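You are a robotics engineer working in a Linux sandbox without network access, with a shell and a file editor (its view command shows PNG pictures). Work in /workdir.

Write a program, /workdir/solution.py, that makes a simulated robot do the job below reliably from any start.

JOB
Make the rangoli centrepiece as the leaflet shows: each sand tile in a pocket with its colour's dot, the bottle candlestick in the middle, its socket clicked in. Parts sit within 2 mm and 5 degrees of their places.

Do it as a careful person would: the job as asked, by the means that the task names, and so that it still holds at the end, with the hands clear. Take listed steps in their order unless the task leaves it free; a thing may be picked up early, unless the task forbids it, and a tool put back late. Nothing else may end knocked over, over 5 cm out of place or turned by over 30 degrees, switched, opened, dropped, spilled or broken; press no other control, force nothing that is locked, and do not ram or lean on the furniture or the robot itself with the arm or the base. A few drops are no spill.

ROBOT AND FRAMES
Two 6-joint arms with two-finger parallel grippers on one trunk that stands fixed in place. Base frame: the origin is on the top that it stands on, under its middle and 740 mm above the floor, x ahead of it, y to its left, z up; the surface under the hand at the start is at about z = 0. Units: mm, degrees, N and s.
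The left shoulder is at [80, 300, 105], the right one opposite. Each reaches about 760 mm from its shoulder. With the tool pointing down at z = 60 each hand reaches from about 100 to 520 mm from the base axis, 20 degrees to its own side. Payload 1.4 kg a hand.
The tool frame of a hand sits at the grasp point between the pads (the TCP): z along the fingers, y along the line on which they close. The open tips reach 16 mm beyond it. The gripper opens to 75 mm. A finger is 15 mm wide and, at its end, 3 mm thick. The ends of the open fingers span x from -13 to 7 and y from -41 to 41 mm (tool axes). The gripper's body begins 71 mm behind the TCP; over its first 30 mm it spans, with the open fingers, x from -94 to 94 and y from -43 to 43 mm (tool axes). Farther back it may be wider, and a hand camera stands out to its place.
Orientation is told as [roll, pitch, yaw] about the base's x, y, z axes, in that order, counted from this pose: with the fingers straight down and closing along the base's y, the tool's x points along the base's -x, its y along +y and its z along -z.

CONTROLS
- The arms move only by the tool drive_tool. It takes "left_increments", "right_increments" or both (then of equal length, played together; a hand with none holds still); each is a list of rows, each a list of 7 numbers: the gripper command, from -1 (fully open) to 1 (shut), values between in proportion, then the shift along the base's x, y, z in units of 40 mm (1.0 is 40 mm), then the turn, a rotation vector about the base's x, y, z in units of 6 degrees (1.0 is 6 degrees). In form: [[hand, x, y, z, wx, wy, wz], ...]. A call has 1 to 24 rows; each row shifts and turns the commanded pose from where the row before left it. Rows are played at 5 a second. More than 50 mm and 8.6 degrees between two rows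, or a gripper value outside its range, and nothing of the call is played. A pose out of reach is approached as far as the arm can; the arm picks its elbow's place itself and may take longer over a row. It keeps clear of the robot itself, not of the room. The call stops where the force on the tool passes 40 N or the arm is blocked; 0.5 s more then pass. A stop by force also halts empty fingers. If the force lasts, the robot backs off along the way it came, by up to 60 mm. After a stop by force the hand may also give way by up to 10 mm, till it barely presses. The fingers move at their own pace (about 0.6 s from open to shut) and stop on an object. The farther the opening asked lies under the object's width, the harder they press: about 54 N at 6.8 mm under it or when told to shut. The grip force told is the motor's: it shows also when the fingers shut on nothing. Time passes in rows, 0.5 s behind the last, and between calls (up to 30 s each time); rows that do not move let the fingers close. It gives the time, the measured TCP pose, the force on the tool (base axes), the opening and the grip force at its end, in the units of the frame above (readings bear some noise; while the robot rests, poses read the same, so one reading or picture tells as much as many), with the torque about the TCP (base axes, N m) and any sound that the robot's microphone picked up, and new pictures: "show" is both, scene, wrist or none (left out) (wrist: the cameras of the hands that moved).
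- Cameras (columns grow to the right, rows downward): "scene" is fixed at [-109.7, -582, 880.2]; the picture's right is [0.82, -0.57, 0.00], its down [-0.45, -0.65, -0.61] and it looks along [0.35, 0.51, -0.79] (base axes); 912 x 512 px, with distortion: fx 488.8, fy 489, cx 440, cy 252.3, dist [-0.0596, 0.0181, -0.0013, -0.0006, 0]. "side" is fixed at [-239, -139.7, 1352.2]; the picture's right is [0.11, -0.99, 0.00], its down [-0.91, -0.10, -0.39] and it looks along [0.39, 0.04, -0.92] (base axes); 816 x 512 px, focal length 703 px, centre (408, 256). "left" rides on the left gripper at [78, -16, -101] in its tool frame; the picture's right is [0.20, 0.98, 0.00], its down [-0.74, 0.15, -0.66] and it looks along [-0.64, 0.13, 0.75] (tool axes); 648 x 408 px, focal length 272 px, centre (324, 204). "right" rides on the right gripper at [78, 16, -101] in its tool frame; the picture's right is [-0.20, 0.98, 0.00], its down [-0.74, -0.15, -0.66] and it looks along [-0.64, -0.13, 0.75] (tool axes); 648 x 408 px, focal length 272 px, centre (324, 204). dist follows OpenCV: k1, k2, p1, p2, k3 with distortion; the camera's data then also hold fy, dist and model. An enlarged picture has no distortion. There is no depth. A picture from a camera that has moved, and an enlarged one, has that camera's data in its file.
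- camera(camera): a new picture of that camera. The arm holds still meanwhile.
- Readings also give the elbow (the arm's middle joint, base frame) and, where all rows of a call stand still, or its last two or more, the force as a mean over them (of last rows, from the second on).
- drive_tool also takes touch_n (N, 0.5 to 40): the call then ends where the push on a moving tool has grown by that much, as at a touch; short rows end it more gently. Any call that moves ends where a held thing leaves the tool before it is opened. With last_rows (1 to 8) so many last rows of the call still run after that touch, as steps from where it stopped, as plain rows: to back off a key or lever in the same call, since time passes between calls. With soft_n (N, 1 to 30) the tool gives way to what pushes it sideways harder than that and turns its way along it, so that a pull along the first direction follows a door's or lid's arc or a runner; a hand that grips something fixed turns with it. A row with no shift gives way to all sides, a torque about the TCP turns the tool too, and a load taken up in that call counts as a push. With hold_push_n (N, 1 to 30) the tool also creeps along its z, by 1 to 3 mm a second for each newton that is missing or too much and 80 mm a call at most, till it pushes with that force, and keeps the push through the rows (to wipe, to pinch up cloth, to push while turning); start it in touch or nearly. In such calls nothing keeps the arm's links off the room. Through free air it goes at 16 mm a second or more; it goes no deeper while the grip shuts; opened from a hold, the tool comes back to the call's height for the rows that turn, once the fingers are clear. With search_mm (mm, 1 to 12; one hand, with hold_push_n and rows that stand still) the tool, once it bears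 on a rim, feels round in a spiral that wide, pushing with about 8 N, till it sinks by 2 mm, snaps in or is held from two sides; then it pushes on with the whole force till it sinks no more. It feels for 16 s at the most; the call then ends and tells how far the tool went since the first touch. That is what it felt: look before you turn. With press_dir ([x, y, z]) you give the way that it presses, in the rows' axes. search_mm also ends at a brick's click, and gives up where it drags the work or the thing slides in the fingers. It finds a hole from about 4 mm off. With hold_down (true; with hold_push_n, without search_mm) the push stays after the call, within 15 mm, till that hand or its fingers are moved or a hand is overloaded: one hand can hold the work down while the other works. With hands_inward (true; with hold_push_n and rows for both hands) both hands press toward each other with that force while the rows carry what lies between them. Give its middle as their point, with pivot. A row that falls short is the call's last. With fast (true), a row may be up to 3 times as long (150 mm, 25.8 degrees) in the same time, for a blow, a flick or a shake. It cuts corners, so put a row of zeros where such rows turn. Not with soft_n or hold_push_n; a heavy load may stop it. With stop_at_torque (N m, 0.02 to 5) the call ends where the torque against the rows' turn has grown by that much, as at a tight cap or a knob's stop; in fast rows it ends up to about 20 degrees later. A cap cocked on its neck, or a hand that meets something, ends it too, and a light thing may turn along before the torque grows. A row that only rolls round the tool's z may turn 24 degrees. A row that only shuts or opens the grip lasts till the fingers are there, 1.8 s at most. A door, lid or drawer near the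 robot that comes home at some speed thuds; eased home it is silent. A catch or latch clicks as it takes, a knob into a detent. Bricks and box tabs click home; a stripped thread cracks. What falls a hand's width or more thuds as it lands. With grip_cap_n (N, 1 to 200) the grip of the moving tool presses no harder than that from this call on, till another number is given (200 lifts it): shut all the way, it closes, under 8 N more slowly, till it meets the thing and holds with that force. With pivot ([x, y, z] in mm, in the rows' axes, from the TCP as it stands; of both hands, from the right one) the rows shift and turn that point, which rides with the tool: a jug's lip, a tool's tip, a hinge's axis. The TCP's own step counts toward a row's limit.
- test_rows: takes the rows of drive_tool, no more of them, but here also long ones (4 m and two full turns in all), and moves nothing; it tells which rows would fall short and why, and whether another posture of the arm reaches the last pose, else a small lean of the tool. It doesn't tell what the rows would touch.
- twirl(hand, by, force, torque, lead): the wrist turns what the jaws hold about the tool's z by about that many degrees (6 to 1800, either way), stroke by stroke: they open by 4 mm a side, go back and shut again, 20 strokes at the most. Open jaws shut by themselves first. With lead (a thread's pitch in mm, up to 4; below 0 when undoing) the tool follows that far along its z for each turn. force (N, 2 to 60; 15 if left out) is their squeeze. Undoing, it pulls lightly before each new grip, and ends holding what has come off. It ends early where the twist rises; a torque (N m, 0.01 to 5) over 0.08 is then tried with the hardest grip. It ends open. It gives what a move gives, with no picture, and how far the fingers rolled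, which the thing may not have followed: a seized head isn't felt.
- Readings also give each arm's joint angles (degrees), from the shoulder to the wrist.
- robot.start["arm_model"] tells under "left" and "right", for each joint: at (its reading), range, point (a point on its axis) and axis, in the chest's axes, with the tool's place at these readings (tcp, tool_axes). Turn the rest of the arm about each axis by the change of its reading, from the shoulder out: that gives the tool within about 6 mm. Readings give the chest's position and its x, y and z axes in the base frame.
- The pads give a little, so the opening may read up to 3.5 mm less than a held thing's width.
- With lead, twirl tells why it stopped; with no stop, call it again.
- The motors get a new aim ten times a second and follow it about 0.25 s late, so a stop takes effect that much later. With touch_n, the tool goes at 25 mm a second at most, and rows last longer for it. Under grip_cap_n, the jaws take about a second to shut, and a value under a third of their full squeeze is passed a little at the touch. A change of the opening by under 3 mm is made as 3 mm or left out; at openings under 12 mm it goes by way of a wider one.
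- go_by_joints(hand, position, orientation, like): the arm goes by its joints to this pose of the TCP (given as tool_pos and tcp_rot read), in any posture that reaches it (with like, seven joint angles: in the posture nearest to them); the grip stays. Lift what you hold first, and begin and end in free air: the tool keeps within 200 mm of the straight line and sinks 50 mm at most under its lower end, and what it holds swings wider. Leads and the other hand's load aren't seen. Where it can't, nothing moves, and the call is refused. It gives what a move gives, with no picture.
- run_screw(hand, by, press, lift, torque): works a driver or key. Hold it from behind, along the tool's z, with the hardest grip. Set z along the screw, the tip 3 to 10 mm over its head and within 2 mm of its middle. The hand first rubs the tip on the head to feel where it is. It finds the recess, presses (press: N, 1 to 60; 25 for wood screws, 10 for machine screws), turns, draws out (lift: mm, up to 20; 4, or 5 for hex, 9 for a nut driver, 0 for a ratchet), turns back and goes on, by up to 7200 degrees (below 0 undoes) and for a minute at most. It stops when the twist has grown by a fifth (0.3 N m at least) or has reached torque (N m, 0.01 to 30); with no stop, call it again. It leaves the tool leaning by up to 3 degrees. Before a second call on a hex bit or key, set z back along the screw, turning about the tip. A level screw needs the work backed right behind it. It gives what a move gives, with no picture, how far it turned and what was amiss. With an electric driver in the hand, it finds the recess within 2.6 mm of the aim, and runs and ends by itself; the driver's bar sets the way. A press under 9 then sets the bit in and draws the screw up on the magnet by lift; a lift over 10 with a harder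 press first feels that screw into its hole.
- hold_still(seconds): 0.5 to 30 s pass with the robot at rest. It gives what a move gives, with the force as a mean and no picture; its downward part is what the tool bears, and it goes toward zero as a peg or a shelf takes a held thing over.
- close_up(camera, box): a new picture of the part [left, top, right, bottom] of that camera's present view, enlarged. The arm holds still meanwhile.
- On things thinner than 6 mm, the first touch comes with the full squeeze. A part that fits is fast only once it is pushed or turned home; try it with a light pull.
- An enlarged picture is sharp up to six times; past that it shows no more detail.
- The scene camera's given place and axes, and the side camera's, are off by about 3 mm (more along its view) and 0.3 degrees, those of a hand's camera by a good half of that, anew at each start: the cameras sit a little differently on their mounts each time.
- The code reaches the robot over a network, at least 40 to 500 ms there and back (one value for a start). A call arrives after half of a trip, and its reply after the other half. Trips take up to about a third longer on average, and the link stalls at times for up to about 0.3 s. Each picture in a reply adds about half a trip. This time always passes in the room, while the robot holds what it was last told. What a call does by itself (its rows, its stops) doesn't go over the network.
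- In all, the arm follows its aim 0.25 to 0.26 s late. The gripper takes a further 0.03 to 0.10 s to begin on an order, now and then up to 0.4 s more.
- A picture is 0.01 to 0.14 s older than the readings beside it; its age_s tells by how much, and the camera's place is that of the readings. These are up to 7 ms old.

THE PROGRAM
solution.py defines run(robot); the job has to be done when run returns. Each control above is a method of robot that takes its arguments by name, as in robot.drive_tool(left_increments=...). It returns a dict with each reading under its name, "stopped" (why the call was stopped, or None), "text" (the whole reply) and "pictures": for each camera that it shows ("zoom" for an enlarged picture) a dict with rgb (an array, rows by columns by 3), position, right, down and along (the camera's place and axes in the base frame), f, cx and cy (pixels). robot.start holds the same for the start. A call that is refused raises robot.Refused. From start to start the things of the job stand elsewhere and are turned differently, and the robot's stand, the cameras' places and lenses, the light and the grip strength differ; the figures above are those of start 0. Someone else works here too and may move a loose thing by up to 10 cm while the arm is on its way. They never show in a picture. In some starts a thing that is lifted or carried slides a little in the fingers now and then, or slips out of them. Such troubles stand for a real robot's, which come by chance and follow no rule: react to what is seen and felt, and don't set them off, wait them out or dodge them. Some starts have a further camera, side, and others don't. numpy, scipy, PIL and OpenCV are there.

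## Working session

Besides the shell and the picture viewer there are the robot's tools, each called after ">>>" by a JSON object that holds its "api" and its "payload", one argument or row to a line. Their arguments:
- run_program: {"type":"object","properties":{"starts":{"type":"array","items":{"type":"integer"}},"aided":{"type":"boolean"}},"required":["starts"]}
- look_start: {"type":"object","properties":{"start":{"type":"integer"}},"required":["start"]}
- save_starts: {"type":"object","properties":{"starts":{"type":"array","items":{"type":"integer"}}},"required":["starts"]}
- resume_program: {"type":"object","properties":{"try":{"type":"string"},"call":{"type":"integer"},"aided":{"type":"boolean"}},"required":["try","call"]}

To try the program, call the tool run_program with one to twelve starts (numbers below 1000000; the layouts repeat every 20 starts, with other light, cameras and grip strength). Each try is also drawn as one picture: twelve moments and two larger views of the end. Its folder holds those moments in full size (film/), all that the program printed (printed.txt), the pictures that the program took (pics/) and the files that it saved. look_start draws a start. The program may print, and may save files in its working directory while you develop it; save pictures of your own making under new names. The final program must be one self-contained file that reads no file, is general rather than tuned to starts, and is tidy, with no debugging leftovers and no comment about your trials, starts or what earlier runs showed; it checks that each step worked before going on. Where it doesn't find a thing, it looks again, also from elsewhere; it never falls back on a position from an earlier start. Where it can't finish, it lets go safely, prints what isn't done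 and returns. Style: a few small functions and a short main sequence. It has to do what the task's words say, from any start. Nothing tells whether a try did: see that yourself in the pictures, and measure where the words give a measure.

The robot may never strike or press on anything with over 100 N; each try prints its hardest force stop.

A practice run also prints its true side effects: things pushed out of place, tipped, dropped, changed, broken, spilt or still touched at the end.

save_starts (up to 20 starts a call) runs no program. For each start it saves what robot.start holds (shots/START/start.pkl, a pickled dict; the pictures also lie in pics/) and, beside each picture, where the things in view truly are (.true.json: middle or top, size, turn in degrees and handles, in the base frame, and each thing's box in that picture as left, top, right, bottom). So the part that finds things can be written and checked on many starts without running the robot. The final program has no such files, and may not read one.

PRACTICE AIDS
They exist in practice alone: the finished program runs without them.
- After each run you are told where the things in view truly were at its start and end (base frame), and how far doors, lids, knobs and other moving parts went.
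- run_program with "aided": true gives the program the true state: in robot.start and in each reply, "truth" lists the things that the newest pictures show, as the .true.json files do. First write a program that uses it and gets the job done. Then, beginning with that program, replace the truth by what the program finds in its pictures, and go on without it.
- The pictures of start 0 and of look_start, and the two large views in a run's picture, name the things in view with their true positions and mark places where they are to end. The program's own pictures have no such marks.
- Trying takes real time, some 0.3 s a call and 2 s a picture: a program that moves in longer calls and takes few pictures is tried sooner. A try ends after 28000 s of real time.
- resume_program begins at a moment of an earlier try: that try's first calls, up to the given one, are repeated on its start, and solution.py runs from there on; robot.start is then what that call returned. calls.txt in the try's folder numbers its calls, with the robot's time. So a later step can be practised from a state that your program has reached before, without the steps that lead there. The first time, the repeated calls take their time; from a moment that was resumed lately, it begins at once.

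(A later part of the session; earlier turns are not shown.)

```bash
cd /workdir/dev; cat p7_job.py p9_dev.py; cat ../solution.py
```

```text
# ---------------------------------------------------------------- the bench: what is known, and looking for it

# Swing, shoulder, elbow, wrist turn and roll of the right arm for a first look over the table.
SURVEY = [(-45, -15, 60, -20, 90), (-10, -30, 90, -20, 90), (25, -15, 60, -20, 90), (60, -10, 60, -20, 90),
          (50, -20, 100, 0, 0), (60, -5, 70, 20, -90), (25, -35, 90, 20, -90), (-10, -5, 70, 20, -90),
          (-45, -30, 90, 20, -90), (-20, -25, 100, 0, 0)]
# Each part of the candlestick: its foot's height over the slate's top, and how far it slides down to get there.
STACK = {"bottle": (-6, 6), "ring": (102, 42), "socket": (132, 12), "dish": (148, 22), "candle": (150, 20)}
STEPS = ["petal", "diamond", *STACK]
CANDLESTICK = Shape(CIRCLE, PROFILES["bottle"][:-2] + [(r, z + 138, colour) for r, z, colour in PROFILES["socket"][4:]])
SLATE = Shape(CIRCLE, [(0, -20, ""), (SLATE_RADIUS, -20, ""), (SLATE_RADIUS, 0, ""), (0, 0, "")])


class Bench:
    """The arms, the slate with its places, the furniture and the parts."""

    def __init__(self, arms):
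        self.arms, self.rng = arms, np.random.default_rng(1)
        self.slate, self.places, self.parts, self.doubts = None, [], [], []
        self.fixed = np.maximum(165, np.minimum(2.1 * (MAP_POINTS[..., 0] - 465), 300))

    def solids(self, without=()):
        return [(SHAPES[part.kind], part.T) for part in self.parts if not any(part is other for other in without)]

    def heights(self, without=()):
        solids = self.solids(without) + [(SLATE, self.slate)] * (self.slate is not None)
        return np.maximum(self.fixed, height_map([apply(T, np.vstack(rings)) for shape, T in solids
                                                  for rings in zip(shape.corners, shape.corners[1:])]))

    def room_at(self, T, part=None):
        """The room for a hand that takes or sets a part at T; high up on the candlestick, that is not in its way."""
        return Room(self.heights([part] + [p for p in self.parts if p.place and p.kind in STACK and T[2, 3] > 60]))

    def floor(self, point):
        """The height of what a part would stand on there; None off the work area."""
        if norm(point[:2] - self.slate[:2, 3]) < SLATE_RADIUS:
            return SLATE_TOP
        height = np.median(self.fixed[cells(point + disc(0, 0, 0, 12))])
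        return min(height, TRAY_FLOOR) if height < 20 and self.table[cells(point)] else None

    def wary_room(self):
        """The room with allowance for the tall parts that may stand anywhere."""
        lost = [SHAPES[kind].height + 15 for kind in ("bottle", "candle") if self.missing(kind) > 0]
        return Room(np.maximum(self.heights(), max(lost, default=0)))

    def travel(self, arm, goal, room=None):
        """Take one arm to these motor angles, with the other one out of the way."""
        room = room or Room(self.heights())
        for other in self.arms:
            if other is not arm and np.abs(other.q - other.rest).max() > 5:
                other.swing(route(other, other.rest, room))
        arm.swing(route(arm, goal, room))

    def look_at(self, arm, target, points=None):
        room = self.wary_room()
        self.travel(arm, viewpoint(arm, target, room, self.rng), room)
        return arm.look(points)

    def survey(self):
        room = self.wary_room()
        for arm in self.arms:
            side = SIDE[arm.hand]
            for swing, shoulder, elbow, turn, roll in SURVEY:
                self.travel(arm, np.array([side * swing, shoulder, elbow, 84, side * turn, side * roll]), room)
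                yield arm.look()

    def explore(self):
        """Calibrate on the slate, first from high up and then from nearer, and map the table."""
        for arm in self.arms:
            arm.errors = ERROR_MEAN.copy()
        views, sightings, known = list(self.survey()), [], 0
        for wanted in (4, 5):
            for arm in self.arms:
                for _ in range(wanted):
                    sightings += self.sight_slate(views[known:])
                    known = len(views)
                    if self.slate is None:
                        raise Trouble("the slate was not found")
                    views.append(self.look_at(arm, self.slate[:3, 3], apply(self.slate, disc(0, 0, 0, SLATE_RADIUS))))
            self.slate = calibrate(self.arms, sightings, self.slate)
            for view in views:
                view.update()
            (self.fixed, self.green, self.table), self.parts = furniture(views), []
            self.places = self.read_places([view for view, _ in sightings])
            self.take_stock(views)
            log('slate', F(between(np.eye(4), self.slate)))
        log('parts', [(p.kind, F(p.T[:3, 3], 0), round(heading(p.T)), round(float(p.score), 2)) for p in self.parts])

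    def sight_slate(self, views):
        sightings = []
        for view in views:
            S = see_slate([view], self.slate)
            if S is not None:
                self.slate = pose(*S[:2, 3], SLATE_TOP, rz=heading(S)) if self.slate is None else self.slate
                sightings.append((view, inv(view.T) @ S))
        return sightings

    def read_places(self, views):
        """The pockets, each for the colour that its dot shows, and the places of the candlestick's parts."""
        places = []
        for form, colours, first, radius, dot in [("petal", ("yellow", "red"), 0, 70, 74),
                                                  ("diamond", ("white", "blue"), 30, 95, 95)]:
            turns = range(first, 360, 60)
            dots = apply(self.slate, [(dot * cos(turn), dot * sin(turn), -POCKET_DEPTH) for turn in turns])
            votes = [sum(sample(view.mask(colour), view.pixels(dots)).astype(int) for view in views) for colour in colours]
            places += [SimpleNamespace(kind=f"{colours[choice]} {form}", T=pose(rz=turn) @ pose(radius, 0, -POCKET_DEPTH),
                                       slide=POCKET_DEPTH) for turn, choice in zip(turns, np.argmax(votes, 0))]
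        return places + [SimpleNamespace(kind=kind, T=pose(z=z), slide=slide) for kind, (z, slide) in STACK.items()]

    def missing(self, kind):
        return sum(place.kind == kind for place in self.places) - sum(part.kind == kind for part in self.parts)

    def open_places(self):
        return [place for place in self.places if not any(part.place is place for part in self.parts)]

    def follow_slate(self, S):
        """Take note if the slate, seen at S, has been moved with all that is on it; tells whether it has."""
        if S is None or norm(between(self.slate, S)[[0, 1, 5]] * [1, 1, 2]) < 8:
            return False
        log('SLATE MOVED', F(between(self.slate, S)))
        self.slate = pose(*S[:2, 3], SLATE_TOP, rz=heading(S))
        for part in self.parts:
            part.T = self.slate @ part.place.T if part.place else part.T
        return True

    def is_gone(self, part, views):
        """Whether the pictures that should show the part show neither its colours nor its edges."""
        others = self.solids([part])
        shares = {view: colour_share(view, part.kind, part.T, others, self.fixed) for view in views}
        views = [view for view in views if shares[view] is not None and view.scale(part.T[:3, 3]) > 1]
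        return bool(views) and max(shares[view] for view in views) < 0.15 and fit_edges(
            views, SHAPES[part.kind], part.T, [3, 3, 2, 1, 1, 3], 5, others)[1] < 0.5

    def take_stock(self, views):
        """Forget the parts that are gone and add those that are newly seen; tells whether anything has changed."""
        before = [id(self.slate), *map(id, self.parts)]
        self.follow_slate(see_slate(views[-1:], self.slate))
        for part in [part for part in self.parts if self.is_gone(part, views)]:
            log('gone', part.kind, F(part.T[:3, 3], 0))
            self.forget(part)
        for kind, colours in KEYS:
            sights = [sight for view in views * (self.missing(kind) > 0)
                      for sight in sightings_of(view, kind, colours, self.floor)]
            for sight in sorted(sights, key=lambda sight: -sight.score):
                if self.missing(kind) > 0 and not self.explained(sight):
                    sight.score = confirm(sight, views, self.fixed) * sight.score ** (0.25 * (kind != 'bottle'))
                    (self.parts if sight.score > 0.68 else self.doubts).append(sight)
        return before != [id(self.slate), *map(id, self.parts)]

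    def explained(self, sight):
        return any(explains(part, sight) for part in self.parts)

    def forget(self, part):
        """Strike a part off, and note where to look for it first."""
        self.parts = [other for other in self.parts if other is not part]
        self.doubts += [SimpleNamespace(kind=part.kind, T=pose(*self.rng.normal(size=2) * off) @ part.T, score=2 - off / 100)
                        for off in (0, 30, 60)]

    def search(self):
        """Look round till no part is missing: where one may be, then where the table was hidden, then all over."""
        unseen = (self.green == 0) & (self.heights() == 0) & self.table & (MAP_POINTS[..., 0] < 620)
        for attempt in range(30):
            lost = [kind for kind in SHAPES if self.missing(kind) > 0]
            self.doubts = sorted((doubt for doubt in self.doubts if doubt.kind in lost), key=lambda doubt: doubt.score)
            if not lost:
                return
            if attempt in (12, 24):
                self.take_stock(list(self.survey()))
                continue
            if self.doubts and self.doubts[-1].score > self.rng.uniform(0.3, 0.7):
                target = self.doubts.pop().T[:3, 3]
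            else:
                target = MAP_POINTS.reshape(-1, 3)[cv2.blur(np.float32(unseen), (15, 15)).argmax()]
            log('search', lost, F(target, 0))
            unseen &= norm(MAP_POINTS - target, axis=2) > 70
            with suppress(Trouble):
                arm = min(self.arms, key=lambda arm: norm(target - arm_base(arm.hand)))
                self.take_stock([self.look_at(arm, np.r_[target[:2], 15])])
        raise Trouble("not found: " + ", ".join(lost))

    def free_spots(self):
        """Level places on the table or a tray with room for any part."""
        heights = self.heights()
        reach = cv2.getStructuringElement(cv2.MORPH_ELLIPSE, (41, 41))
        level = (cv2.dilate(heights, reach) == cv2.erode(heights, reach)) & (
            (heights == TRAY_FLOOR) | (cv2.erode(self.green, reach) > 0))
        return np.c_[MAP_POINTS[level][:, :2], heights[level]][::23]

    def lift(self, part):
        """How far a part has to rise to be clear of what it stands in or on."""
        return LIFT + (STACK[part.kind][1] if part.kind in STACK and part.T[2, 3] > 60 else 0)

    def plan(self, places):
        """The best next move toward filling one of these places: straight there, or to a spot for a new grasp."""
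        room, takes = self.room_at(self.slate @ places[0].T), []
        sets = [(arm, place, holds(arm, place.kind, self.slate @ place.T, room, place.slide + LIFT))
                for place in places for arm in self.arms]
        for part in self.parts:
            if part.place is None and any(place.kind == part.kind for place in places):
                room = self.room_at(part.T, part)
                takes += [(arm, part, holds(arm, part.kind, part.T, room, self.lift(part))) for arm in self.arms]
        direct = [move for (arm, part, take), (other, place, set_) in product(takes, sets)
                  if arm is other and part.kind == place.kind for move in moves(arm, part, take, place, set_)]
        options = direct or self.detours([take for take in takes if take[2]], [set_ for set_ in sets if set_[2]])
        if not options:
            raise Trouble(f"no arm can bring a {places[0].kind} to its place")
        return min(options, key=lambda move: move.price + self.rng.uniform(0, 0.5))

    def detours(self, takes, sets):
        """Moves to a free spot from which one arm or the other can bring the part home."""
        pairs = [(take, set_) for take, set_ in product(takes, sets) if take[1].kind == set_[1].kind]
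        room, spots, options = Room(self.heights()), self.free_spots(), []
        for _ in range(1500 * bool(pairs)):
            (arm, part, take), (other, place, set_) = pairs[self.rng.integers(len(pairs))]
            ways = norm(spots - part.T[:3, 3], axis=1) + norm(spots - (self.slate @ place.T)[:3, 3], axis=1)
            pick = min(self.rng.integers(len(spots), size=8), key=lambda k: ways[k])
            T = pose(*spots[pick], rz=self.rng.uniform(0, 360))
            first = moves(arm, part, take, None, holds(arm, part.kind, T, room, LIFT, take))
            then = first and moves(other, part, holds(other, part.kind, T, room, LIFT, set_), place, set_)
            if then:
                options.append(min(first, key=lambda move: move.price))
                options[-1].price += min(move.price for move in then) + ways[pick] / 100
            if len(options) > 25:
                break
        return options


# ---------------------------------------------------------------- moving a part

def corners_of(kind, T):
    return apply(T, SHAPES[kind].skin)


def measure_part(bench, arm, part, wide):
    """The part's pose from a wide picture and an enlarged one, or None if they do not show it."""
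    others, shape = bench.solids([part]) + [(SLATE, bench.slate)], SHAPES[part.kind]
    T, share = fit_edges([wide], shape, part.T, [4, 4, 3, 1.5, 1.5, 4], 6, others)
    if share > 0.4:
        T, share = fit_edges([arm.look(corners_of(part.kind, T))], shape, T, [2, 2, 2, 2, 2, 3], 3, others)
    log(' at', F(between(part.T, T)), round(share, 2))
    return T if share > 0.6 else None


def measure_load(arm):
    """Find anew how the part sits in the fingers; between the pads it can mainly slide, and turn about their line."""
    part = arm.load
    view = arm.look(corners_of(part.kind, arm.tool @ part.held))
    view.T, view.tool = inv(view.tool) @ view.T, np.eye(4)
    T, share = fit_edges([view], SHAPES[part.kind], part.held, [3, 1.5, 3, 1.5, 3, 2], 5)
    if share < 0.7:
        T, share = max((T, share), fit_edges([view], SHAPES[part.kind], part.held, [8, 2, 8, 3, 15, 8], 12), key=lambda fit: fit[1])
    log(' held', F(between(part.held, T)), round(share, 2))
    if share < 0.55:
        raise Trouble(f"the {part.kind} cannot be made out in the fingers")
    part.held = T


def measure_slate(bench, arm):
    """The slate's pose as this camera has it now; once the bottle stands on it, that serves as the mark."""
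    S = see_slate([arm.look()], bench.slate)
    log(' slate', S is not None and F(between(bench.slate, S)))
    if bench.follow_slate(S):
        raise Trouble("the slate has been moved")
    stack = {part.kind: part for part in bench.parts if part.place and part.kind in STACK}
    if arm.load.kind in STACK and stack:
        T = (bench.slate if S is None else S) @ stack["bottle"].place.T
        view = arm.look(apply(T, np.vstack([disc(0, 0, z, 27) for z in (55, 170)])))
        others = bench.solids([stack["bottle"], stack.get("socket")]) + [(SHAPES[arm.load.kind], arm.tool @ arm.load.held)]
        B, share = fit_edges([view], CANDLESTICK if "socket" in stack else SHAPES["bottle"], T, [3, 3, 2, 0.7, 0.7, 0.1], 5, others)
        log(' bottle', F(between(T, B)), round(share, 2))
        S = B @ inv(stack["bottle"].place.T) if share > 0.5 else None
    if S is None:
        raise Trouble(f"the place for the {arm.load.kind} cannot be made out")
    return S


def let_go(arm, width):
    arm.grip(width + 14)
    arm.load = None
    arm.shift(np.r_[arm.tool[:3, :3] @ STANDOFF[:3, 3], 0, 0, 0])


def pick_up(bench, move):
    """Measure the part from close by, grip it and lift it."""
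    arm, part, way = move.arm, move.part, move.grasp
    arm.opening, part.T = min(way.width + 14, 75), move.start
    bench.travel(arm, arm.angles(part.T @ way.T @ STANDOFF))
    wide = arm.look()
    if bench.take_stock([wide]):
        raise Trouble("something has been moved")
    T = measure_part(bench, arm, part, wide)
    if T is None:
        bench.forget(part)
        raise Trouble(f"the {part.kind} is not where it was")
    part.T = T
    with suppress(Trouble):
        arm.settle(T @ way.T @ pose(z=-14), 1.5)
        arm.settle(T @ way.T, 0.8)
        log(' grasp', F(between(T @ way.T, arm.tool)))
        arm.grip(0)
    bench.forget(part)
    log(' width', arm.width)
    if not -5 < arm.width - way.width < 2:
        let_go(arm, max(way.width, arm.width - 10))
        raise Trouble(f"the fingers missed the {part.kind}")
    arm.load, part.held, part.index = part, inv(arm.tool) @ part.T, move.index
    arm.shift([0, 0, bench.lift(part), 0, 0, 0], 6)


def press_home(arm, goal):
    """Lower the held part until it bears, a socket until it snaps in; tells whether it is home."""
    def off():
        return between(goal, arm.tool @ arm.load.held)

    arm.heard, snaps = "", arm.load.kind == "socket" and goal[2, 3] > 60
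    log(' over', F(off()))
    with suppress(Trouble):
        arm.shift([0, 0, -off()[2] - 4, 0, 0, 0], 3)
        for _ in range(8 if snaps else 2):
            log(' down', F(off()), arm.reply[arm.hand + '_force'], arm.heard)
            if "snap" in arm.heard if snaps else off()[2] < 1:
                return True
            arm.shift(np.r_[-0.7 * off()[:2], -2.5, 0, 0, 0])
    log(' down', F(off()), arm.reply[arm.hand + '_force'], arm.heard, arm.reply['stopped'])
    return "snap" in arm.heard if snaps else off()[2] < 2


def set_in(bench, move):
    """Bring the held part over its place, line it up and press it home."""
    arm, part = move.arm, move.part
    above = pose(z=move.place.slide + LIFT) @ move.goal
    bench.travel(arm, arm.angles(above @ inv(part.held)))
    for _ in range(3):
        measure_load(arm)
        goal = measure_slate(bench, arm) @ inv(bench.slate) @ move.goal
        arm.settle(pose(z=move.place.slide + 8) @ goal @ inv(part.held), 1.5)
        arm.settle(pose(z=move.place.slide + 3) @ goal @ inv(part.held), 0.6)
        if press_home(arm, goal):
            return release(bench, arm, goal, move.place)
        arm.shift([0, 0, move.place.slide + 8, 0, 0, 0])
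        arm.settle(above @ inv(part.held), 2)
    raise Trouble(f"the {part.kind} does not go into its place")


def set_aside(bench, arm, goal):
    """Stand the held part on a free spot."""
    bench.travel(arm, arm.angles(pose(z=LIFT) @ goal @ inv(arm.load.held)))
    with suppress(Trouble):
        measure_load(arm)
    arm.settle(pose(z=6) @ goal @ inv(arm.load.held), 1.5)
    press_home(arm, goal)
    release(bench, arm, goal, None)


def release(bench, arm, goal, place):
    """Let go and look; the part counts as placed only if it is seen to sit right."""
    part = arm.load
    arm.shift([0, 0, 2, 0, 0, 0])
    let_go(arm, arm.width + 1)
    part.T, bench.doubts = goal, []
    bench.parts.append(part)
    wide = arm.look()
    T = measure_part(bench, arm, part, wide)
    if T is None and (colour_share(wide, part.kind, goal, bench.solids([part])) or 0) < 0.5:
        bench.forget(part)
        raise Trouble(f"the {part.kind} has not stayed where it was put")
    part.T = goal if T is None else T
    off = between(goal, part.T)
    if place and norm(off[:2]) < 4 and abs(off[2]) < 3 and norm(off[3:5]) < 4:
        part.place, part.T = place, bench.slate @ place.T
    elif place:
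        raise Trouble(f"the {part.kind} does not sit right")


def carry_out(bench, move):
    arm, part = move.arm, move.part
    log('MOVE', part.kind, arm.hand, F(move.start[:3, 3], 0), '->', 'home' if move.place else 'aside', F(move.goal[:3, 3], 0), round(move.price, 1), move.index, F(arm.angles(move.start @ move.grasp.T), 0), F(arm.angles(move.goal @ move.grasp.T), 0))
    pick_up(bench, move)
    if move.place:
        set_in(bench, move)
    else:
        set_aside(bench, move.arm, move.goal)


def free_hand(bench, arm):
    """After trouble: note a part that has slipped out, or stand the held one on the nearest free spot."""
    part = arm.load
    arm.grip(0)
    if arm.width < 12:
        part.T, arm.load, bench.doubts = arm.tool @ part.held, None, []
        log('SLIPPED', part.kind, F(part.T[:3, 3], 0), arm.heard)
        return bench.forget(part)
    room = Room(bench.heights())
    for spot in sorted(bench.free_spots(), key=lambda spot: norm(spot - arm.tool[:3, 3])):
        for _, goal in holds(arm, part.kind, pose(*spot, rz=bench.rng.uniform(0, 360)), room, LIFT, [part.index]).values():
            return set_aside(bench, arm, goal)
    let_go(arm, arm.width)


# ---------------------------------------------------------------- the job

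def next_step(bench):
    """Do the next thing that the leaflet asks for; tells whether all is done."""
    for arm in bench.arms:
        if arm.load:
            free_hand(bench, arm)
    for step in FORMS:
        if places := [place for place in bench.open_places() if place.kind.endswith(step)]:
            bench.search()
            carry_out(bench, bench.plan(places))
            return False
    arm = min(bench.arms, key=lambda arm: norm(bench.slate[:3, 3] - arm_base(arm.hand)))
    bench.take_stock([bench.look_at(arm, point, apply(bench.slate, disc(0, 0, 0, SLATE_RADIUS)))
                      for point in apply(bench.slate, disc(0, 0, 20, 80)[::12])])
    return not bench.open_places()


def run(robot):
    arms, bench, troubles, done = [Arm(robot, hand) for hand in SIDE], None, [], False
    for arm in arms:
        arm.swing([np.r_[arm.q[0], -15, arm.q[2:]], arm.rest])
    while not done and len(troubles) < 20:
        try:
            if bench is None:
                fresh = Bench(arms)
                fresh.explore()
                bench = fresh
                dump(bench)
            done = next_step(bench)
        except (Trouble, robot.Refused) as trouble:
            log('TROUBLE', trouble)
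            bench and dump(bench)
            troubles.append(trouble)
    if not done:
        print("Not finished:", troubles[-1], bench and [place.kind for place in bench.open_places()])
    for arm in arms * bool(bench):
        with suppress(Trouble):
            if arm.load:
                free_hand(bench, arm)
            bench.travel(arm, arm.rest)


def F(a, n=2):
    return np.round(a, n).tolist() if n else np.round(a).astype(int).tolist()


REC = [None]


def log(*a):
    if REC[0]:
        with open('notes.txt', 'a') as f:
            print(f'[{REC[0].n}]', *a, file=f)
    else:
        print(*a)


FORMS = ["petal", "diamond", *STACK]


def dump(bench):
    import copy, pickle
    if REC[0]:
        b = copy.copy(bench)
        b.arms = [copy.copy(a) for a in b.arms]
        for a in b.arms:
            a.robot = a.reply = None
            if a.load:
                a.load = SimpleNamespace(**{**vars(a.load), 'view': None})
        b.parts = [SimpleNamespace(**{**vars(p), 'view': None}) for p in b.parts]
        b.doubts, b.fixed = [], b.fixed.astype(np.float16)
        pickle.dump(b, open(f'bench{REC[0].n}.pkl', 'wb'))
import os,sys,traceback,time
os.environ['OMP_NUM_THREADS']=os.environ['OPENBLAS_NUM_THREADS']='1'
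sys.path.insert(0,'/workdir/dev')
import main
from kin import Rec
def run(robot):
    main.REC[0]=robot=Rec(robot)
    try: main.run(robot)
    except Exception:
        main.log(traceback.format_exc());print('CRASH',traceback.format_exc()[-200:])
    main.log('cpu',time.process_time())
```

```bash
cd /workdir/dev; cat off.py ed.py cases.py t26.py t25.py t27.py show.py refine.py kin.py io_.py; ls ../runs; df -h /workdir | tail -1
```

```text
"""offline helpers"""
import os,glob,json,numpy as np
os.environ['OMP_NUM_THREADS']='1'
from io_ import load,pic
from PIL import Image
np.set_printoptions(precision=2,suppress=True,linewidth=200)
_src=''.join(open(f).read() for f in sorted(glob.glob('/workdir/dev/p[0-9]_*.py')))
open('/workdir/dev/main.py','w').write(_src)
from main import *
import main
def fake_arms(L):
    A={}
    for h in('left','right'):
        r=L[0]['r'];rx,ry,rz=r[h+'_tcp_rot']
        T=pose(*r[h+'_tool_pos'],rz=rz)@pose(ry=ry)@pose(rx=rx)@FINGERS_DOWN
        A[h]=SimpleNamespace(hand=h,width=75,play=0,errors=ERROR_MEAN.copy(),mount=inv(T)@camera_pose(pic(L[0]['pics'][h])),gain=np.ones(3))
    return A
def views_of(L,A):
    V={}
    for e in L[1:]:
        for h in A:
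            if h+'_width' in e['r']: A[h].width=e['r'][h+'_width']
        for c,f in e['pics'].items():
            h=e['kw'].get('camera') if c=='zoom' else c
            if h in A: V[e['n']]=View(A[h],pic(f))
    return V
def truth(s):
    seen={}
    for f in glob.glob(f'/workdir/shots/{s%20}/pics/*.true.json'):
        for t in json.load(open(f))['things']: seen[(t['name'],tuple(t['centre']))]=t
    return list(seen.values())
def save(ims,cols,name='a'):
    h=max(i.shape[0] for i in ims);w=max(i.shape[1] for i in ims);W=np.zeros((h*((len(ims)+cols-1)//cols),w*cols,3),np.uint8)
    for k,i in enumerate(ims): W[(k//cols)*h:(k//cols)*h+i.shape[0],(k%cols)*w:(k%cols)*w+i.shape[1]]=i
    Image.fromarray(W).save(f'/workdir/v/{name}.png')
def cal_run(name,ns=None):
    L=load(name);A=fake_arms(L);V=views_of(L,A);S=None;sg=[]
    for n,v in V.items():
        if v.f>300 or (ns and n not in ns): continue
        s=see_slate([v],S)
        if s is not None:
            S=s if S is None else S;sg.append((v,inv(v.T)@s))
    S=calibrate(list(A.values()),sg,S)
    for v in V.values(): v.update()
    return L,A,V,S,sg
def overlay(view,items,k=1.0,fingers=False):
    im=cv2.resize(view.rgb,None,fx=k,fy=k,interpolation=cv2.INTER_CUBIC)
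    for shape,T in items:
        eye=view.T[:3,3];P=shape.edges(T,eye)[0]
        P=P[~hidden(P,eye,blockers(view,items))]
        for p in (view.pixels(P)+.5)*k-.5:
            if abs(p).max()<5000: cv2.circle(im,tuple(np.round(p*16).astype(int)),20,(0,255,255),-1,cv2.LINE_AA,4)
    if fingers:
        for t in blockers(view,[]): cv2.polylines(im,[np.round((view.pixels(t)+.5)*k).astype(np.int32)],True,(255,0,255),1)
    return im
def bench_of(r,D=None):
    import pickle
    D=D or pickle.load(open('/workdir/dev/surv2.pkl','rb'));A,V,S=D[r]
    L=load(r);st=dict(L[0]['r']);st['pictures']={k:pic(v) for k,v in L[0]['pics'].items()}
    b=Bench([Arm(SimpleNamespace(start=st),h) for h in SIDE]);b.slate=S;V=list(V.values());[v.__dict__.pop('colours',0) for v in V];b.fixed,b.green,b.table=furniture(V)
    for a in b.arms: a.errors=A[a.hand].errors
    b.places=b.read_places(V);b.take_stock(V);b.V=V
    return b
def map_pic(b,box,k=6):
    H=b.heights();im=np.dstack([np.clip(H*8,0,255),b.green*70,np.clip(H*2,0,255)]).astype(np.uint8)
    (i0,i1),(j0,j1)=cells(np.array([[box[0],box[2]],[box[1],box[3]]]))
    return cv2.resize(im[i0:i1,j0:j1][::-1,::-1].copy(),None,fx=k,fy=k,interpolation=0)
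def replay(run):
    """views of a run with the calibration that it used"""
    import pickle
    L=load(run);A=fake_arms(L);fs=sorted(glob.glob(f'/workdir/runs/{run}/bench*.pkl'),key=lambda f:int(f.split('bench')[-1][:-4]))
    b=pickle.load(open(fs[0],'rb'))
    for a in b.arms: A[a.hand].errors=a.errors
    b.fixed=b.fixed.astype(np.float32)
    return L,views_of(L,A),b
def sub(f,a,b):
    s=open(f).read();assert s.count(a)==1,(f,a,s.count(a));open(f,'w').write(s.replace(a,b))
def cut(f,a,b,new):
    """replace from a up to (not including) b"""
    s=open(f).read();i=s.index(a);j=s.index(b,i+1) if b else len(s);open(f,'w').write(s[:i]+new+s[j:])
from off import *
import re,pickle,copy
def collect(run):
    L,V,b=replay(run);out=[]
    for l in open(f'../runs/{run}/notes.txt'):
        m=re.match(r'\[(\d+)\] +(\w+) (.*)',l)
        if not m: continue
        n=int(m[1])
        if m[2]=='MOVE':
            kind=re.match(r'(.*?) (left|right) ',m[3])[1];br=re.findall(r'\[.*?\]',m[3]);a,g=[np.array(eval(x)) for x in br[:2]];stage='before';home='home' in l
            idx=int(m[3].split(']')[2].split()[1]);way=GRASPS[kind.split()[-1]][idx];hand=m[3].split()[len(kind.split())]
            arm=[x for x in b.arms if x.hand==hand][0];arm.play=0
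            start=arm.tool_at(np.array(eval(br[2]),float))@inv(way.T);start=pose(*a,rz=heading(start));first=True
            goal=arm.tool_at(np.array(eval(br[3]),float))@inv(way.T)
        if m[2]=='down': stage='after'
        if m[2] in('at','held'):
            d=np.array(eval(m[3][:m[3].index(']')+1]));share=float(m[3].split()[-1])
            c=SimpleNamespace(kind=kind,n=n,run=run,d=d,share=share,idx=idx,stage=stage if m[2]=='at' else 'held',slate=b.slate)
            if c.stage=='held':
                if not first: continue
                first=False;v=copy.copy(V[n]);v.T,v.tool=inv(v.tool)@v.T,np.eye(4);c.views=[v];c.T=inv(way.T)
            else:
                c.views=[V[k] for k in ([n] if V[n].f<300 else [n-1,n])]
                if stage=='after':
                    if not home: continue
                    P=min([p for p in b.places if p.kind==kind],key=lambda p:norm((b.slate@p.T)[:3,3]-g));c.T=b.slate@P.T
                else: c.T=start
            out.append(c)
    return out
def get(C,s,n): return [c for c in C if c.run.endswith(f'start{s}') and c.n==n][0]
if __name__=='__main__':
    C=[c for s in (0,1,2,4,5,6,7,9,10,11,12,13) for c in collect(f'012_start{s}')]
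    pickle.dump(C,open('cases.pkl','wb'));print(len(C))
from cases import *
import sys
from multiprocessing import Pool
C=pickle.load(open('cases.pkl','rb'))
def one(k):
    c=C[k];sh=SHAPES[c.kind]
    for v in c.views: balanced(v)
    if c.stage=='held':
        return fit_edges(c.views,sh,c.T,[3,1.5,3,1.5,3,2],5)
    oth=[(SLATE,c.slate)]
    T,s=fit_edges(c.views[:1],sh,c.T,[4,4,3,1.5,1.5,4],6,oth)
    return fit_edges(c.views[-1:],sh,T,[2,2,2,2,2,3],3,oth)
if __name__=='__main__':
    R=Pool(4).map(one,range(len(C)),8);pickle.dump(R,open(sys.argv[1]+'.pkl','wb'))
    for stage in('before','held','after'):
        for kind in SHAPES:
            k=[i for i,c in enumerate(C) if c.stage==stage and c.kind==kind and (stage!='before' or c.T[2,3]<9)]
            D=np.array([between(C[i].T,R[i][0]) for i in k]);s=np.array([R[i][1] for i in k])
            if not k: continue
            bad=(abs(D[:,2])>3)|(norm(D[:,3:5],axis=1)>3.5)
            print(f'{stage:6} {kind:13} n{len(k):3} bad{bad.sum():3} med',F(np.median(D[:,:5],0),1),'mad',F(1.48*np.median(abs(D-np.median(D,0))[:,:5],0),1),'share',F(np.percentile(s,[0,10,50])))
from cases import *
C=pickle.load(open('cases.pkl','rb'))
cs=[get(C,*k) for k in [(0,372),(2,446),(10,401),(12,456),(1,477),(10,316),(6,484),(11,277),(13,342)]]
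save([overlay(c.views[0],[(SHAPES[c.kind],c.T)],620/648) for c in cs],3)
from cases import *
C=pickle.load(open('cases.pkl','rb'))
c=get(C,7,104);v=c.views[0];P,al,sd=SHAPES[c.kind].edges(c.T,v.T[:3,3]);px=v.pixels(P);al=v.pixels(P+al)-px;ac=al[:,::-1]*[1,-1]/norm(al,axis=1,keepdims=True)
col=colour_bits(balanced(v),.12)
for sg in(1,-1):
    a=col[tuple((px-sg*3*ac).round().astype(int).T[::-1])];b=col[tuple((px+sg*3*ac).round().astype(int).T[::-1])]
    print(sg,((sd[:,0]==0)|(sd[:,0]&a>0)).mean(),((sd[:,1]==0)|(sd[:,1]&b>0)).mean())
import sys
from off import *
L=load(sys.argv[1]);a,b=map(int,sys.argv[2:4]);ims=[]
for e in L[a:b+1]:
    r=e['r']
    if e['call']=='drive_tool' or e['call']=='hold_still':
        h='left' if 'left_increments' in e['kw'] else 'right'
        rows=np.array(e['kw'].get(h+'_increments',[[0]*7]))
        print(e['n'],h[0],len(rows),F(rows[:,1:4].sum(0)*40,1),'pos',r[h+'_tool_pos'],'F',r[h+'_force'],'w',r[h+'_width'],r['stopped'] or '',{k:v for k,v in e['kw'].items() if 'incr' not in k} or '',r.get('sound',''))
    for c,f in e['pics'].items():
        im=pic(f)['rgb'];im=cv2.resize(im,(600,round(600*im.shape[0]/im.shape[1])),interpolation=cv2.INTER_AREA);cv2.putText(im,str(e['n']),(5,25),0,.8,(0,255,255),2);ims.append(im)
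if ims: save(ims[:12],3)
from off import *
def refine(make,p0,obs,spread=[2,2,2,2,2,3],rounds=4,prior=1.0):
    """obs: list of [views, T, others]; fits the shape parameters"""
    p=np.array(p0,float)
    for it in range(rounds):
        sh=make(p);H=np.eye(len(p))/prior**2;g=(np.array(p0)-p)/prior**2;tot=[]
        for o in obs:
            vs,T=o[0],o[1];oth=o[2] if len(o)>2 else ()
            T,s=fit_edges(vs,sh,T,spread,2.5,oth);o[1]=T;Js=[];Rs=[];Ws=[]
            for v in vs:
                eye=v.T[:3,3];P,al,_=sh.edges(T,eye)
                keep=v.contains(v.pixels(P),4);keep[keep]=~hidden(P[keep],eye,blockers(v,[(sh,T),*oth]))
                sl,pl,st,gr=edge_clues(v,sh,T,1.5,oth)
                P,al=P[keep],al[keep];px=v.pixels(P);al=v.pixels(P+al)-px;ac=al[:,::-1]*[1,-1]/norm(al,axis=1,keepdims=True)
                J=[]
                for k in range(len(p)):
                    s2=make(p+np.eye(len(p))[k]*.01);Q=s2.edges(T,eye)[0];j=cKDTree(Q).query(P)
                    J.append(((v.pixels(Q[j[1]])-px)*ac).sum(1)/v.scale(P)/.01*(j[0]<.05))
                sig=max(.2,.7*.6**it)
                w=st*np.exp(-.5*pl**2/sig**2);w/=w.sum(1,keepdims=True)+1
                Js.append(np.c_[np.array(J).T,sl]);Ws.append(w.sum(1)/.2**2);Rs.append((w*pl).sum(1)/(w.sum(1)+1e-9))
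            J,W,R=map(np.concatenate,(Js,Ws,Rs));n=len(p)
            M=J.T*W@J;b=J.T@(W*R);M[n:,n:]+=np.diag(1/np.square(spread));K=M[:n,n:]@inv(M[n:,n:])
            H+=M[:n,:n]-K@M[n:,:n];g+=b[:n]-K@b[n:];tot.append((s,np.sqrt((W*R*R).sum()/W.sum())))
        p+=np.linalg.solve(H,g);print(p,np.mean(tot,0))
    print('sd',np.sqrt(np.diag(inv(H))));return p
import numpy as np, json
from scipy.spatial.transform import Rotation as Ro
SIDE={'left':-1,'right':1}
L1,L2,L3,BEND=264.05,252.25,74.0,13.77
TCP=np.array([44.0,0,166.3])
LO=np.array([-145,-86,4,-87,-86,-116.]);HI=np.array([145,116,173,87,86,116.])
DOWN=np.diag([-1.,1,-1])
def rot(ax,deg): return Ro.from_euler(ax,deg,degrees=True).as_matrix()
def pose(R,p):
    T=np.eye(4);T[:3,:3]=R;T[:3,3]=p;return T
def fk(hand,q):
    a,b,c,d,e,g=q
    u=lambda t:np.array([np.sin(np.radians(t)),0,np.cos(np.radians(t))])
    Rz=rot('z',a)
    W=np.array([60,-300*SIDE[hand],105])+Rz@(np.array([20,0,0])+L1*u(b)+L2*u(b+c-BEND)+L3*u(b+c+d))
    R=Rz@rot('y',b+c+d)@rot('x',e)@rot('z',g)
    return pose(R,W+R@TCP)
def ik(hand,T):
    R=T[:3,:3];W=T[:3,3]-R@TCP-np.array([60,-300*SIDE[hand],105])
    a=np.degrees(np.arctan2(W[1],W[0]))
    th,e,g=Ro.from_matrix(rot('z',-a)@R).as_euler('YXZ',degrees=True);th%=360
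    x=np.hypot(W[0],W[1])-20-L3*np.sin(np.radians(th));z=W[2]-L3*np.cos(np.radians(th))
    k=(x*x+z*z-L1*L1-L2*L2)/(2*L1*L2)
    if abs(k)>1: return None
    el=np.arccos(k);b=np.degrees(np.arctan2(x,z)-np.arctan2(L2*np.sin(el),L1+L2*np.cos(el)))
    c=np.degrees(el)+BEND
    return np.array([a,b,c,th-b-c,e,g])
def margin(q): return -99 if q is None else min((q-LO).min(),(HI-q).min())
def joints(hand,r):
    j=r[hand+'_joint angles'];s=SIDE[hand]
    return np.array([s*j[0],j[1],j[3],j[4],s*(j[5]-90),s*j[6]])
def read(hand,r):
    return pose(rot('xyz',r[hand+'_tcp_rot'])@DOWN,r[hand+'_tool_pos'])
def tp(x,y,z,yaw=0,pitch=0,roll=0):
    return pose(rot('z',yaw)@rot('y',-pitch)@rot('x',roll)@DOWN,[x,y,z])
def diff(A,B):
    return np.r_[B[:3,3]-A[:3,3],np.degrees(Ro.from_matrix(B[:3,:3]@A[:3,:3].T).as_rotvec())]
class Rec:
    def __init__(s,robot):
        s.r=robot;s.n=0;s.start=robot.start;s.Refused=robot.Refused;s.f=open('log.jsonl','w');s.put('start',{},robot.start)
    def put(s,name,kw,r):
        d={k:v for k,v in r.items() if k not in('pictures',)}
        d['cams']=list(r.get('pictures',{}) or {})
        s.f.write(json.dumps({'n':s.n,'call':name,'kw':kw,'r':d},default=lambda o:o.tolist())+'\n');s.f.flush()
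    def __getattr__(s,name):
        def f(**kw):
            r=getattr(s.r,name)(**kw);s.n+=1;s.put(name,kw,r);return r
        return f
class Arm:
    def __init__(s,robot,hand):
        s.robot=robot;s.hand=hand;s.r=robot.start;s.cmd=read(hand,s.r);s.grip=-1
    @property
    def T(s): return read(s.hand,s.r)
    @property
    def q(s): return joints(s.hand,s.r)
    def play(s,poses,still=0,**kw):
        rows=[]
        for P in poses:
            d=diff(s.cmd,P);rows.append([s.grip,*(d[:3]/40),*(d[3:]/6)]);s.cmd=P
        rows+=[[s.grip,0,0,0,0,0,0]]*still
        for i in range(0,len(rows),24):
            k=dict(kw)
            if i+24<len(rows): k.pop('show',None)
            s.r=s.robot.drive_tool(**{s.hand+'_increments':[[float(x) for x in r] for r in rows[i:i+24]]},**k)
        return s.r
    def goq(s,q,**kw):
        q0=ik(s.hand,s.cmd);q=np.array(q,float)
        n=1
        while True:
            P=[fk(s.hand,q0+(q-q0)*t) for t in np.linspace(0,1,n+1)]
            D=np.array([diff(a,b) for a,b in zip(P,P[1:])])
            if np.linalg.norm(D[:,:3],axis=1).max()<35 and np.linalg.norm(D[:,3:],axis=1).max()<8: break
            n+=1
        return s.play(P[1:],**kw)
    def go(s,T,**kw):
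        q=ik(s.hand,T);assert margin(q)>-1,q
        return s.goq(q,**kw)
    def line(s,T,step=30,**kw):
        d=diff(s.cmd,T);n=int(max(np.linalg.norm(d[:3])/step,np.linalg.norm(d[3:])/8))+1
        A=s.cmd
        return s.play([pose(Ro.from_rotvec(np.radians(d[3:])*t).as_matrix()@A[:3,:3],A[:3,3]+d[:3]*t) for t in np.linspace(0,1,n+1)[1:]],**kw)
import json,glob,os,re,numpy as np
from PIL import Image
def pic(path):
    d=json.load(open(path.replace('.png','.json')));d={k:(np.array(v) if isinstance(v,list) else v) for k,v in d.items()}
    d['rgb']=np.array(Image.open(path).convert('RGB'));d['path']=path;return d
def load(run):
    """list of log entries; entry['pics'] maps camera -> png path"""
    run=sorted(glob.glob(f'/workdir/runs/{run}*'))[0]
    L=[json.loads(l) for l in open(run+'/log.jsonl')]
    nums=sorted({int(os.path.basename(f).split('_')[0]) for f in glob.glob(run+'/pics/*.png')})
    k=0
    for e in L:
        e['pics']={}
        if e['r'].get('cams') and k<len(nums):
            for c in e['r']['cams']: e['pics'][c]=f'{run}/pics/{nums[k]:03d}_{c}.png'
            k+=1
    return L
def proj(p,X):
    D=(np.asarray(X,float)-p['position'])@np.array([p['right'],p['down'],p['along']]).T
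    x,y=D[...,0]/D[...,2],D[...,1]/D[...,2]
    if 'dist' in p:
        k1,k2,p1,p2,k3=p['dist'];r=x*x+y*y;g=1+r*(k1+r*(k2+r*k3))
        x,y=x*g+2*p1*x*y+p2*(r+2*x*x),y*g+p1*(r+2*y*y)+2*p2*x*y
    return np.stack([x*p['f']+p['cx'],y*p.get('fy',p['f'])+p['cy']],-1)
def back(p,uv,z):
    uv=np.asarray(uv,float)
    d=p['along']+((uv[...,0]-p['cx'])/p['f'])[...,None]*p['right']+((uv[...,1]-p['cy'])/p['f'])[...,None]*p['down']
    return p['position']+d*((z-p['position'][2])/d[...,2])[...,None]
002_start0
003_start0
004_start0
005_start0
006_start0
007_start1
007_start12
007_start13
007_start17
007_start2
007_start4
007_start7
007_start8
008_start0
009_start0
009_start12
009_start17
009_start4
009_start7
009_start8
010_start0
011_start0
011_start12
011_start17
011_start4
011_start7
011_start8
012_start0
012_start1
012_start10
012_start11
012_start12
012_start13
012_start2
012_start4
012_start5
012_start6
012_start7
012_start9
/dev/vda        252G  4.4G   77G   6% /
```

View /workdir/start0/pics/000_scene.png

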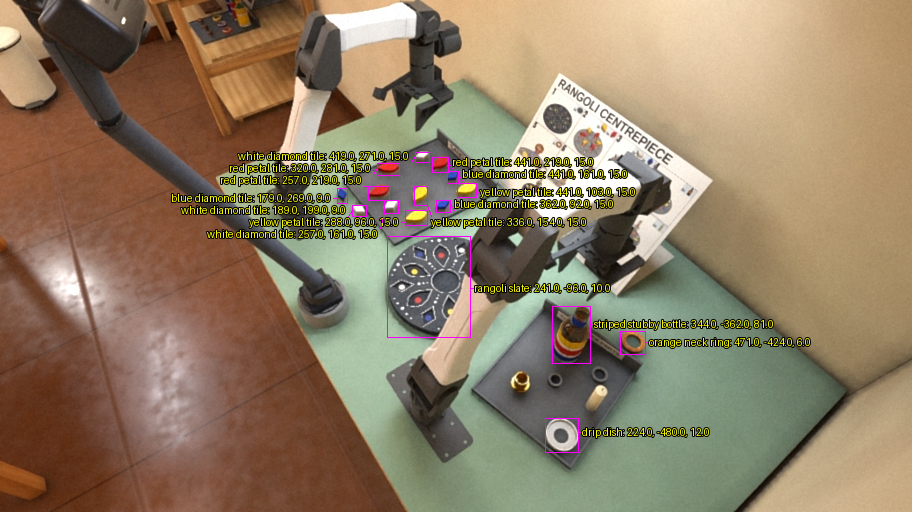

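```bash
cd /workdir/runs; ls 012_start0 012_start0/film; for s in 0 6 10; do echo == $s; grep -n -A40 "MOVE candle" 012_start$s/notes.txt | cut -c1-170 | head -60; done
```

```text
012_start0:
bench376.pkl
bench379.pkl
bench381.pkl
bench387.pkl
bench396.pkl
bench576.pkl
bench92.pkl
calls.txt
film
film.png
log.jsonl
notes.txt
pics
printed.txt
solution.py

012_start0/film:
00_0s.png
01_44s.png
02_76s.png
03_121s.png
04_186s.png
05_281s.png
06_348s.png
07_491s.png
08_678s.png
09_883s.png
10_981s.png
11_1090s.png
== 0
179:[553] MOVE candle right [307, -470, 6] -> home [237, -96, 170] 3.9 5 [-34, -9, 127, 33, 1, -2] [49, -12, 91, 72, 1, 0]
180-[556]  at [0.91, -0.64, -0.35, -1.63, -2.04, 6.49] 0.9
181-[558]  grasp [0.42, -0.17, 0.36, -0.11, -0.25, 0.09]
182-[559]  width 18.6
183-[562]  held [-0.09, -0.48, 1.52, -3.44, 2.94, -4.94] 0.89
184-[563]  slate False
185-[564]  bottle [1.47, 0.46, -1.29, -0.1, -0.1, 0.0] 0.89
186-[567]  over [0.54, 0.3, 23.25, 0.04, -0.29, -0.34]
187-[568]  down [0.84, 0.77, -1.68, 0.35, -0.51, -0.48] [-0.3, 0.9, 5.9] 
188-[573]  at [-1.96, -1.18, -1.15, -1.05, 1.51, 3.31] 0.93
189-[576] TROUBLE there is no clear way for the right arm
190-[585] cpu 82.08166548
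== 6
329:[868] MOVE candle right [190, -384, 6] -> home [279, -63, 170] 3.9 5 [-20, -41, 143, 54, 21, 48] [47, -1, 82, 68, -4, -4]
330-[871]  at [-0.59, 1.36, -0.06, 2.65, 0.66, -2.37] 0.71
331-[875]  grasp [0.48, -0.28, -0.12, 0.09, 0.18, -0.11]
332-[876]  width 18.4
333-[879]  held [-1.32, -0.61, 0.14, 0.36, -0.83, 0.23] 0.71
334-[880]  slate False
335-[881]  bottle [2.16, -0.06, -1.26, -0.16, -0.15, -0.0] 0.81
336-[884]  over [-0.46, 0.02, 22.65, 0.16, 0.01, 0.19]
337-[885]  down [-1.42, -0.1, -1.02, 0.64, -0.15, 0.18] [-0.6, 0.1, 9.9] 
338-[890]  at [-3.41, -2.61, -0.45, -1.47, 1.7, -2.01] 0.83
339-[890] TROUBLE the candle does not sit right
340-[894] cpu 102.263112995
== 10
209:[619] MOVE candle right [510, -290, 0] -> home [273, -112, 170] 4.1 6 [0, 19, 102, 28, 1, -2] [41, -15, 97, 67, 4, 5]
210-[622]  at [1.84, 2.53, -1.87, 0.27, 0.64, -8.1] 0.54
211-[622] TROUBLE the candle is not where it was
212-[622] search ['candle'] [510, -290, 0]
213-[624] search ['candle'] [484, -303, 0]
214-[626] search ['candle'] [499, -407, 0]
215-[629] search ['candle'] [76, -662, 0]
216-[631] search ['candle'] [516, 118, 0]
217-[636] search ['candle'] [510, 270, 0]
218-[638] search ['candle'] [460, 12, 0]
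219-[641] search ['candle'] [186, 254, 0]
220-[643] search ['candle'] [74, -578, 0]
221-[646] search ['candle'] [432, -508, 0]
222-[648] search ['candle'] [512, 186, 0]
223-[652] search ['candle'] [96, -372, 0]
224:[699] MOVE candle right [511, -289, 0] -> home [273, -112, 170] 4.2 6 [1, 19, 101, 28, 4, 4] [41, -15, 97, 67, 4, 5]
225-[702]  at [-0.54, -0.41, 0.01, -0.14, -2.17, -2.91] 0.47
226-[702] TROUBLE the candle is not where it was
227-[702] search ['candle'] [511, -289, 0]
228-[705] search ['candle'] [529, -250, 0]
229:[707] MOVE candle right [508, -289, 0] -> home [273, -112, 170] 4.1 6 [0, 19, 102, 29, 2, 0] [41, -15, 97, 67, 4, 5]
230-[711]  at [1.22, -0.28, -0.65, 0.33, 0.75, -5.39] 0.46
231-[711] TROUBLE the candle is not where it was
232-[711] search ['candle'] [508, -289, 0]
233:[714] MOVE candle right [509, -289, 0] -> home [273, -112, 170] 4.2 6 [-1, 19, 102, 28, -1, -3] [41, -15, 97, 67, 4, 5]
234-[717]  at [0.19, 0.17, -0.94, 0.25, 0.74, -3.56] 0.48
235-[717] TROUBLE the candle is not where it was
236-[717] search ['candle'] [509, -289, 0]
237:[720] MOVE candle right [509, -289, 0] -> home [273, -112, 170] 4.1 6 [0, 19, 102, 28, 1, -1] [41, -15, 97, 67, 4, 5]
238-[723]  at [3.16, 0.08, -1.74, 0.24, 0.5, -8.04] 0.54
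239-[723] TROUBLE the candle is not where it was
240-[723] search ['candle'] [509, -289, 0]
241:[725] MOVE candle right [510, -288, 0] -> home [273, -112, 170] 4.2 6 [1, 19, 102, 28, 4, 3] [41, -15, 97, 67, 4, 5]
242-[728]  at [1.72, -1.48, -1.85, 0.24, 0.51, -8.25] 0.48
243-[728] TROUBLE the candle is not where it was
244-[728] search ['candle'] [510, -288, 0]
245:[731] MOVE candle right [509, -287, 0] -> home [273, -112, 170] 4.1 6 [1, 19, 102, 28, 2, 1] [41, -15, 97, 67, 4, 5]
246-[734]  at [0.13, -1.78, -0.91, 0.36, 0.87, -5.55] 0.46
247-[734] TROUBLE the candle is not where it was
248-[734] search ['candle'] [509, -287, 0]
249:[737] MOVE candle right [509, -288, 0] -> home [273, -112, 170] 4.2 6 [1, 19, 102, 28, 3, 2] [41, -15, 97, 67, 4, 5]
250-[741]  at [0.53, 1.0, -0.97, 0.59, 0.75, 8.97] 0.44
251-[741] TROUBLE the candle is not where it was
252-[741] search ['candle'] [509, -288, 0]
253:[743] MOVE candle right [508, -288, 0] -> home [273, -112, 170] 4.2 6 [1, 19, 102, 29, 6, 6] [41, -15, 97, 67, 4, 5]
254-[746]  at [1.32, -0.41, -0.86, 0.49, 0.65, 9.33] 0.5
255-[746] TROUBLE the candle is not where it was
256-[746] search ['candle'] [508, -288, 0]
257-[748] search ['candle'] [524, -300, 0]
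258:[751] MOVE candle right [509, -289, 0] -> home [273, -112, 170] 4.1 6 [0, 19, 102, 29, 1, -1] [41, -15, 97, 67, 4, 5]
259-[754]  at [1.79, 0.98, -0.41, 0.12, -2.87, -1.29] 0.48
260-[754] TROUBLE the candle is not where it was
261-[754] search ['candle'] [509, -289, 0]
262:[757] MOVE candle right [509, -288, 0] -> home [273, -112, 170] 4.2 6 [0, 19, 102, 28, 0, -3] [41, -15, 97, 67, 4, 5]
263-[760]  at [1.28, -0.92, 0.05, 0.01, -3.18, -1.62] 0.5
264-[760] TROUBLE the candle is not where it was
265-[760] search ['candle'] [509, -288, 0]
266-[762] search ['candle'] [505, -272, 0]
267:[764] MOVE candle right [508, -288, 0] -> home [273, -112, 170] 4.2 6 [1, 19, 102, 29, 5, 4] [41, -15, 97, 67, 4, 5]
268-[767]  at [1.01, -0.35, -1.08, 0.42, 0.65, 8.84] 0.5
```

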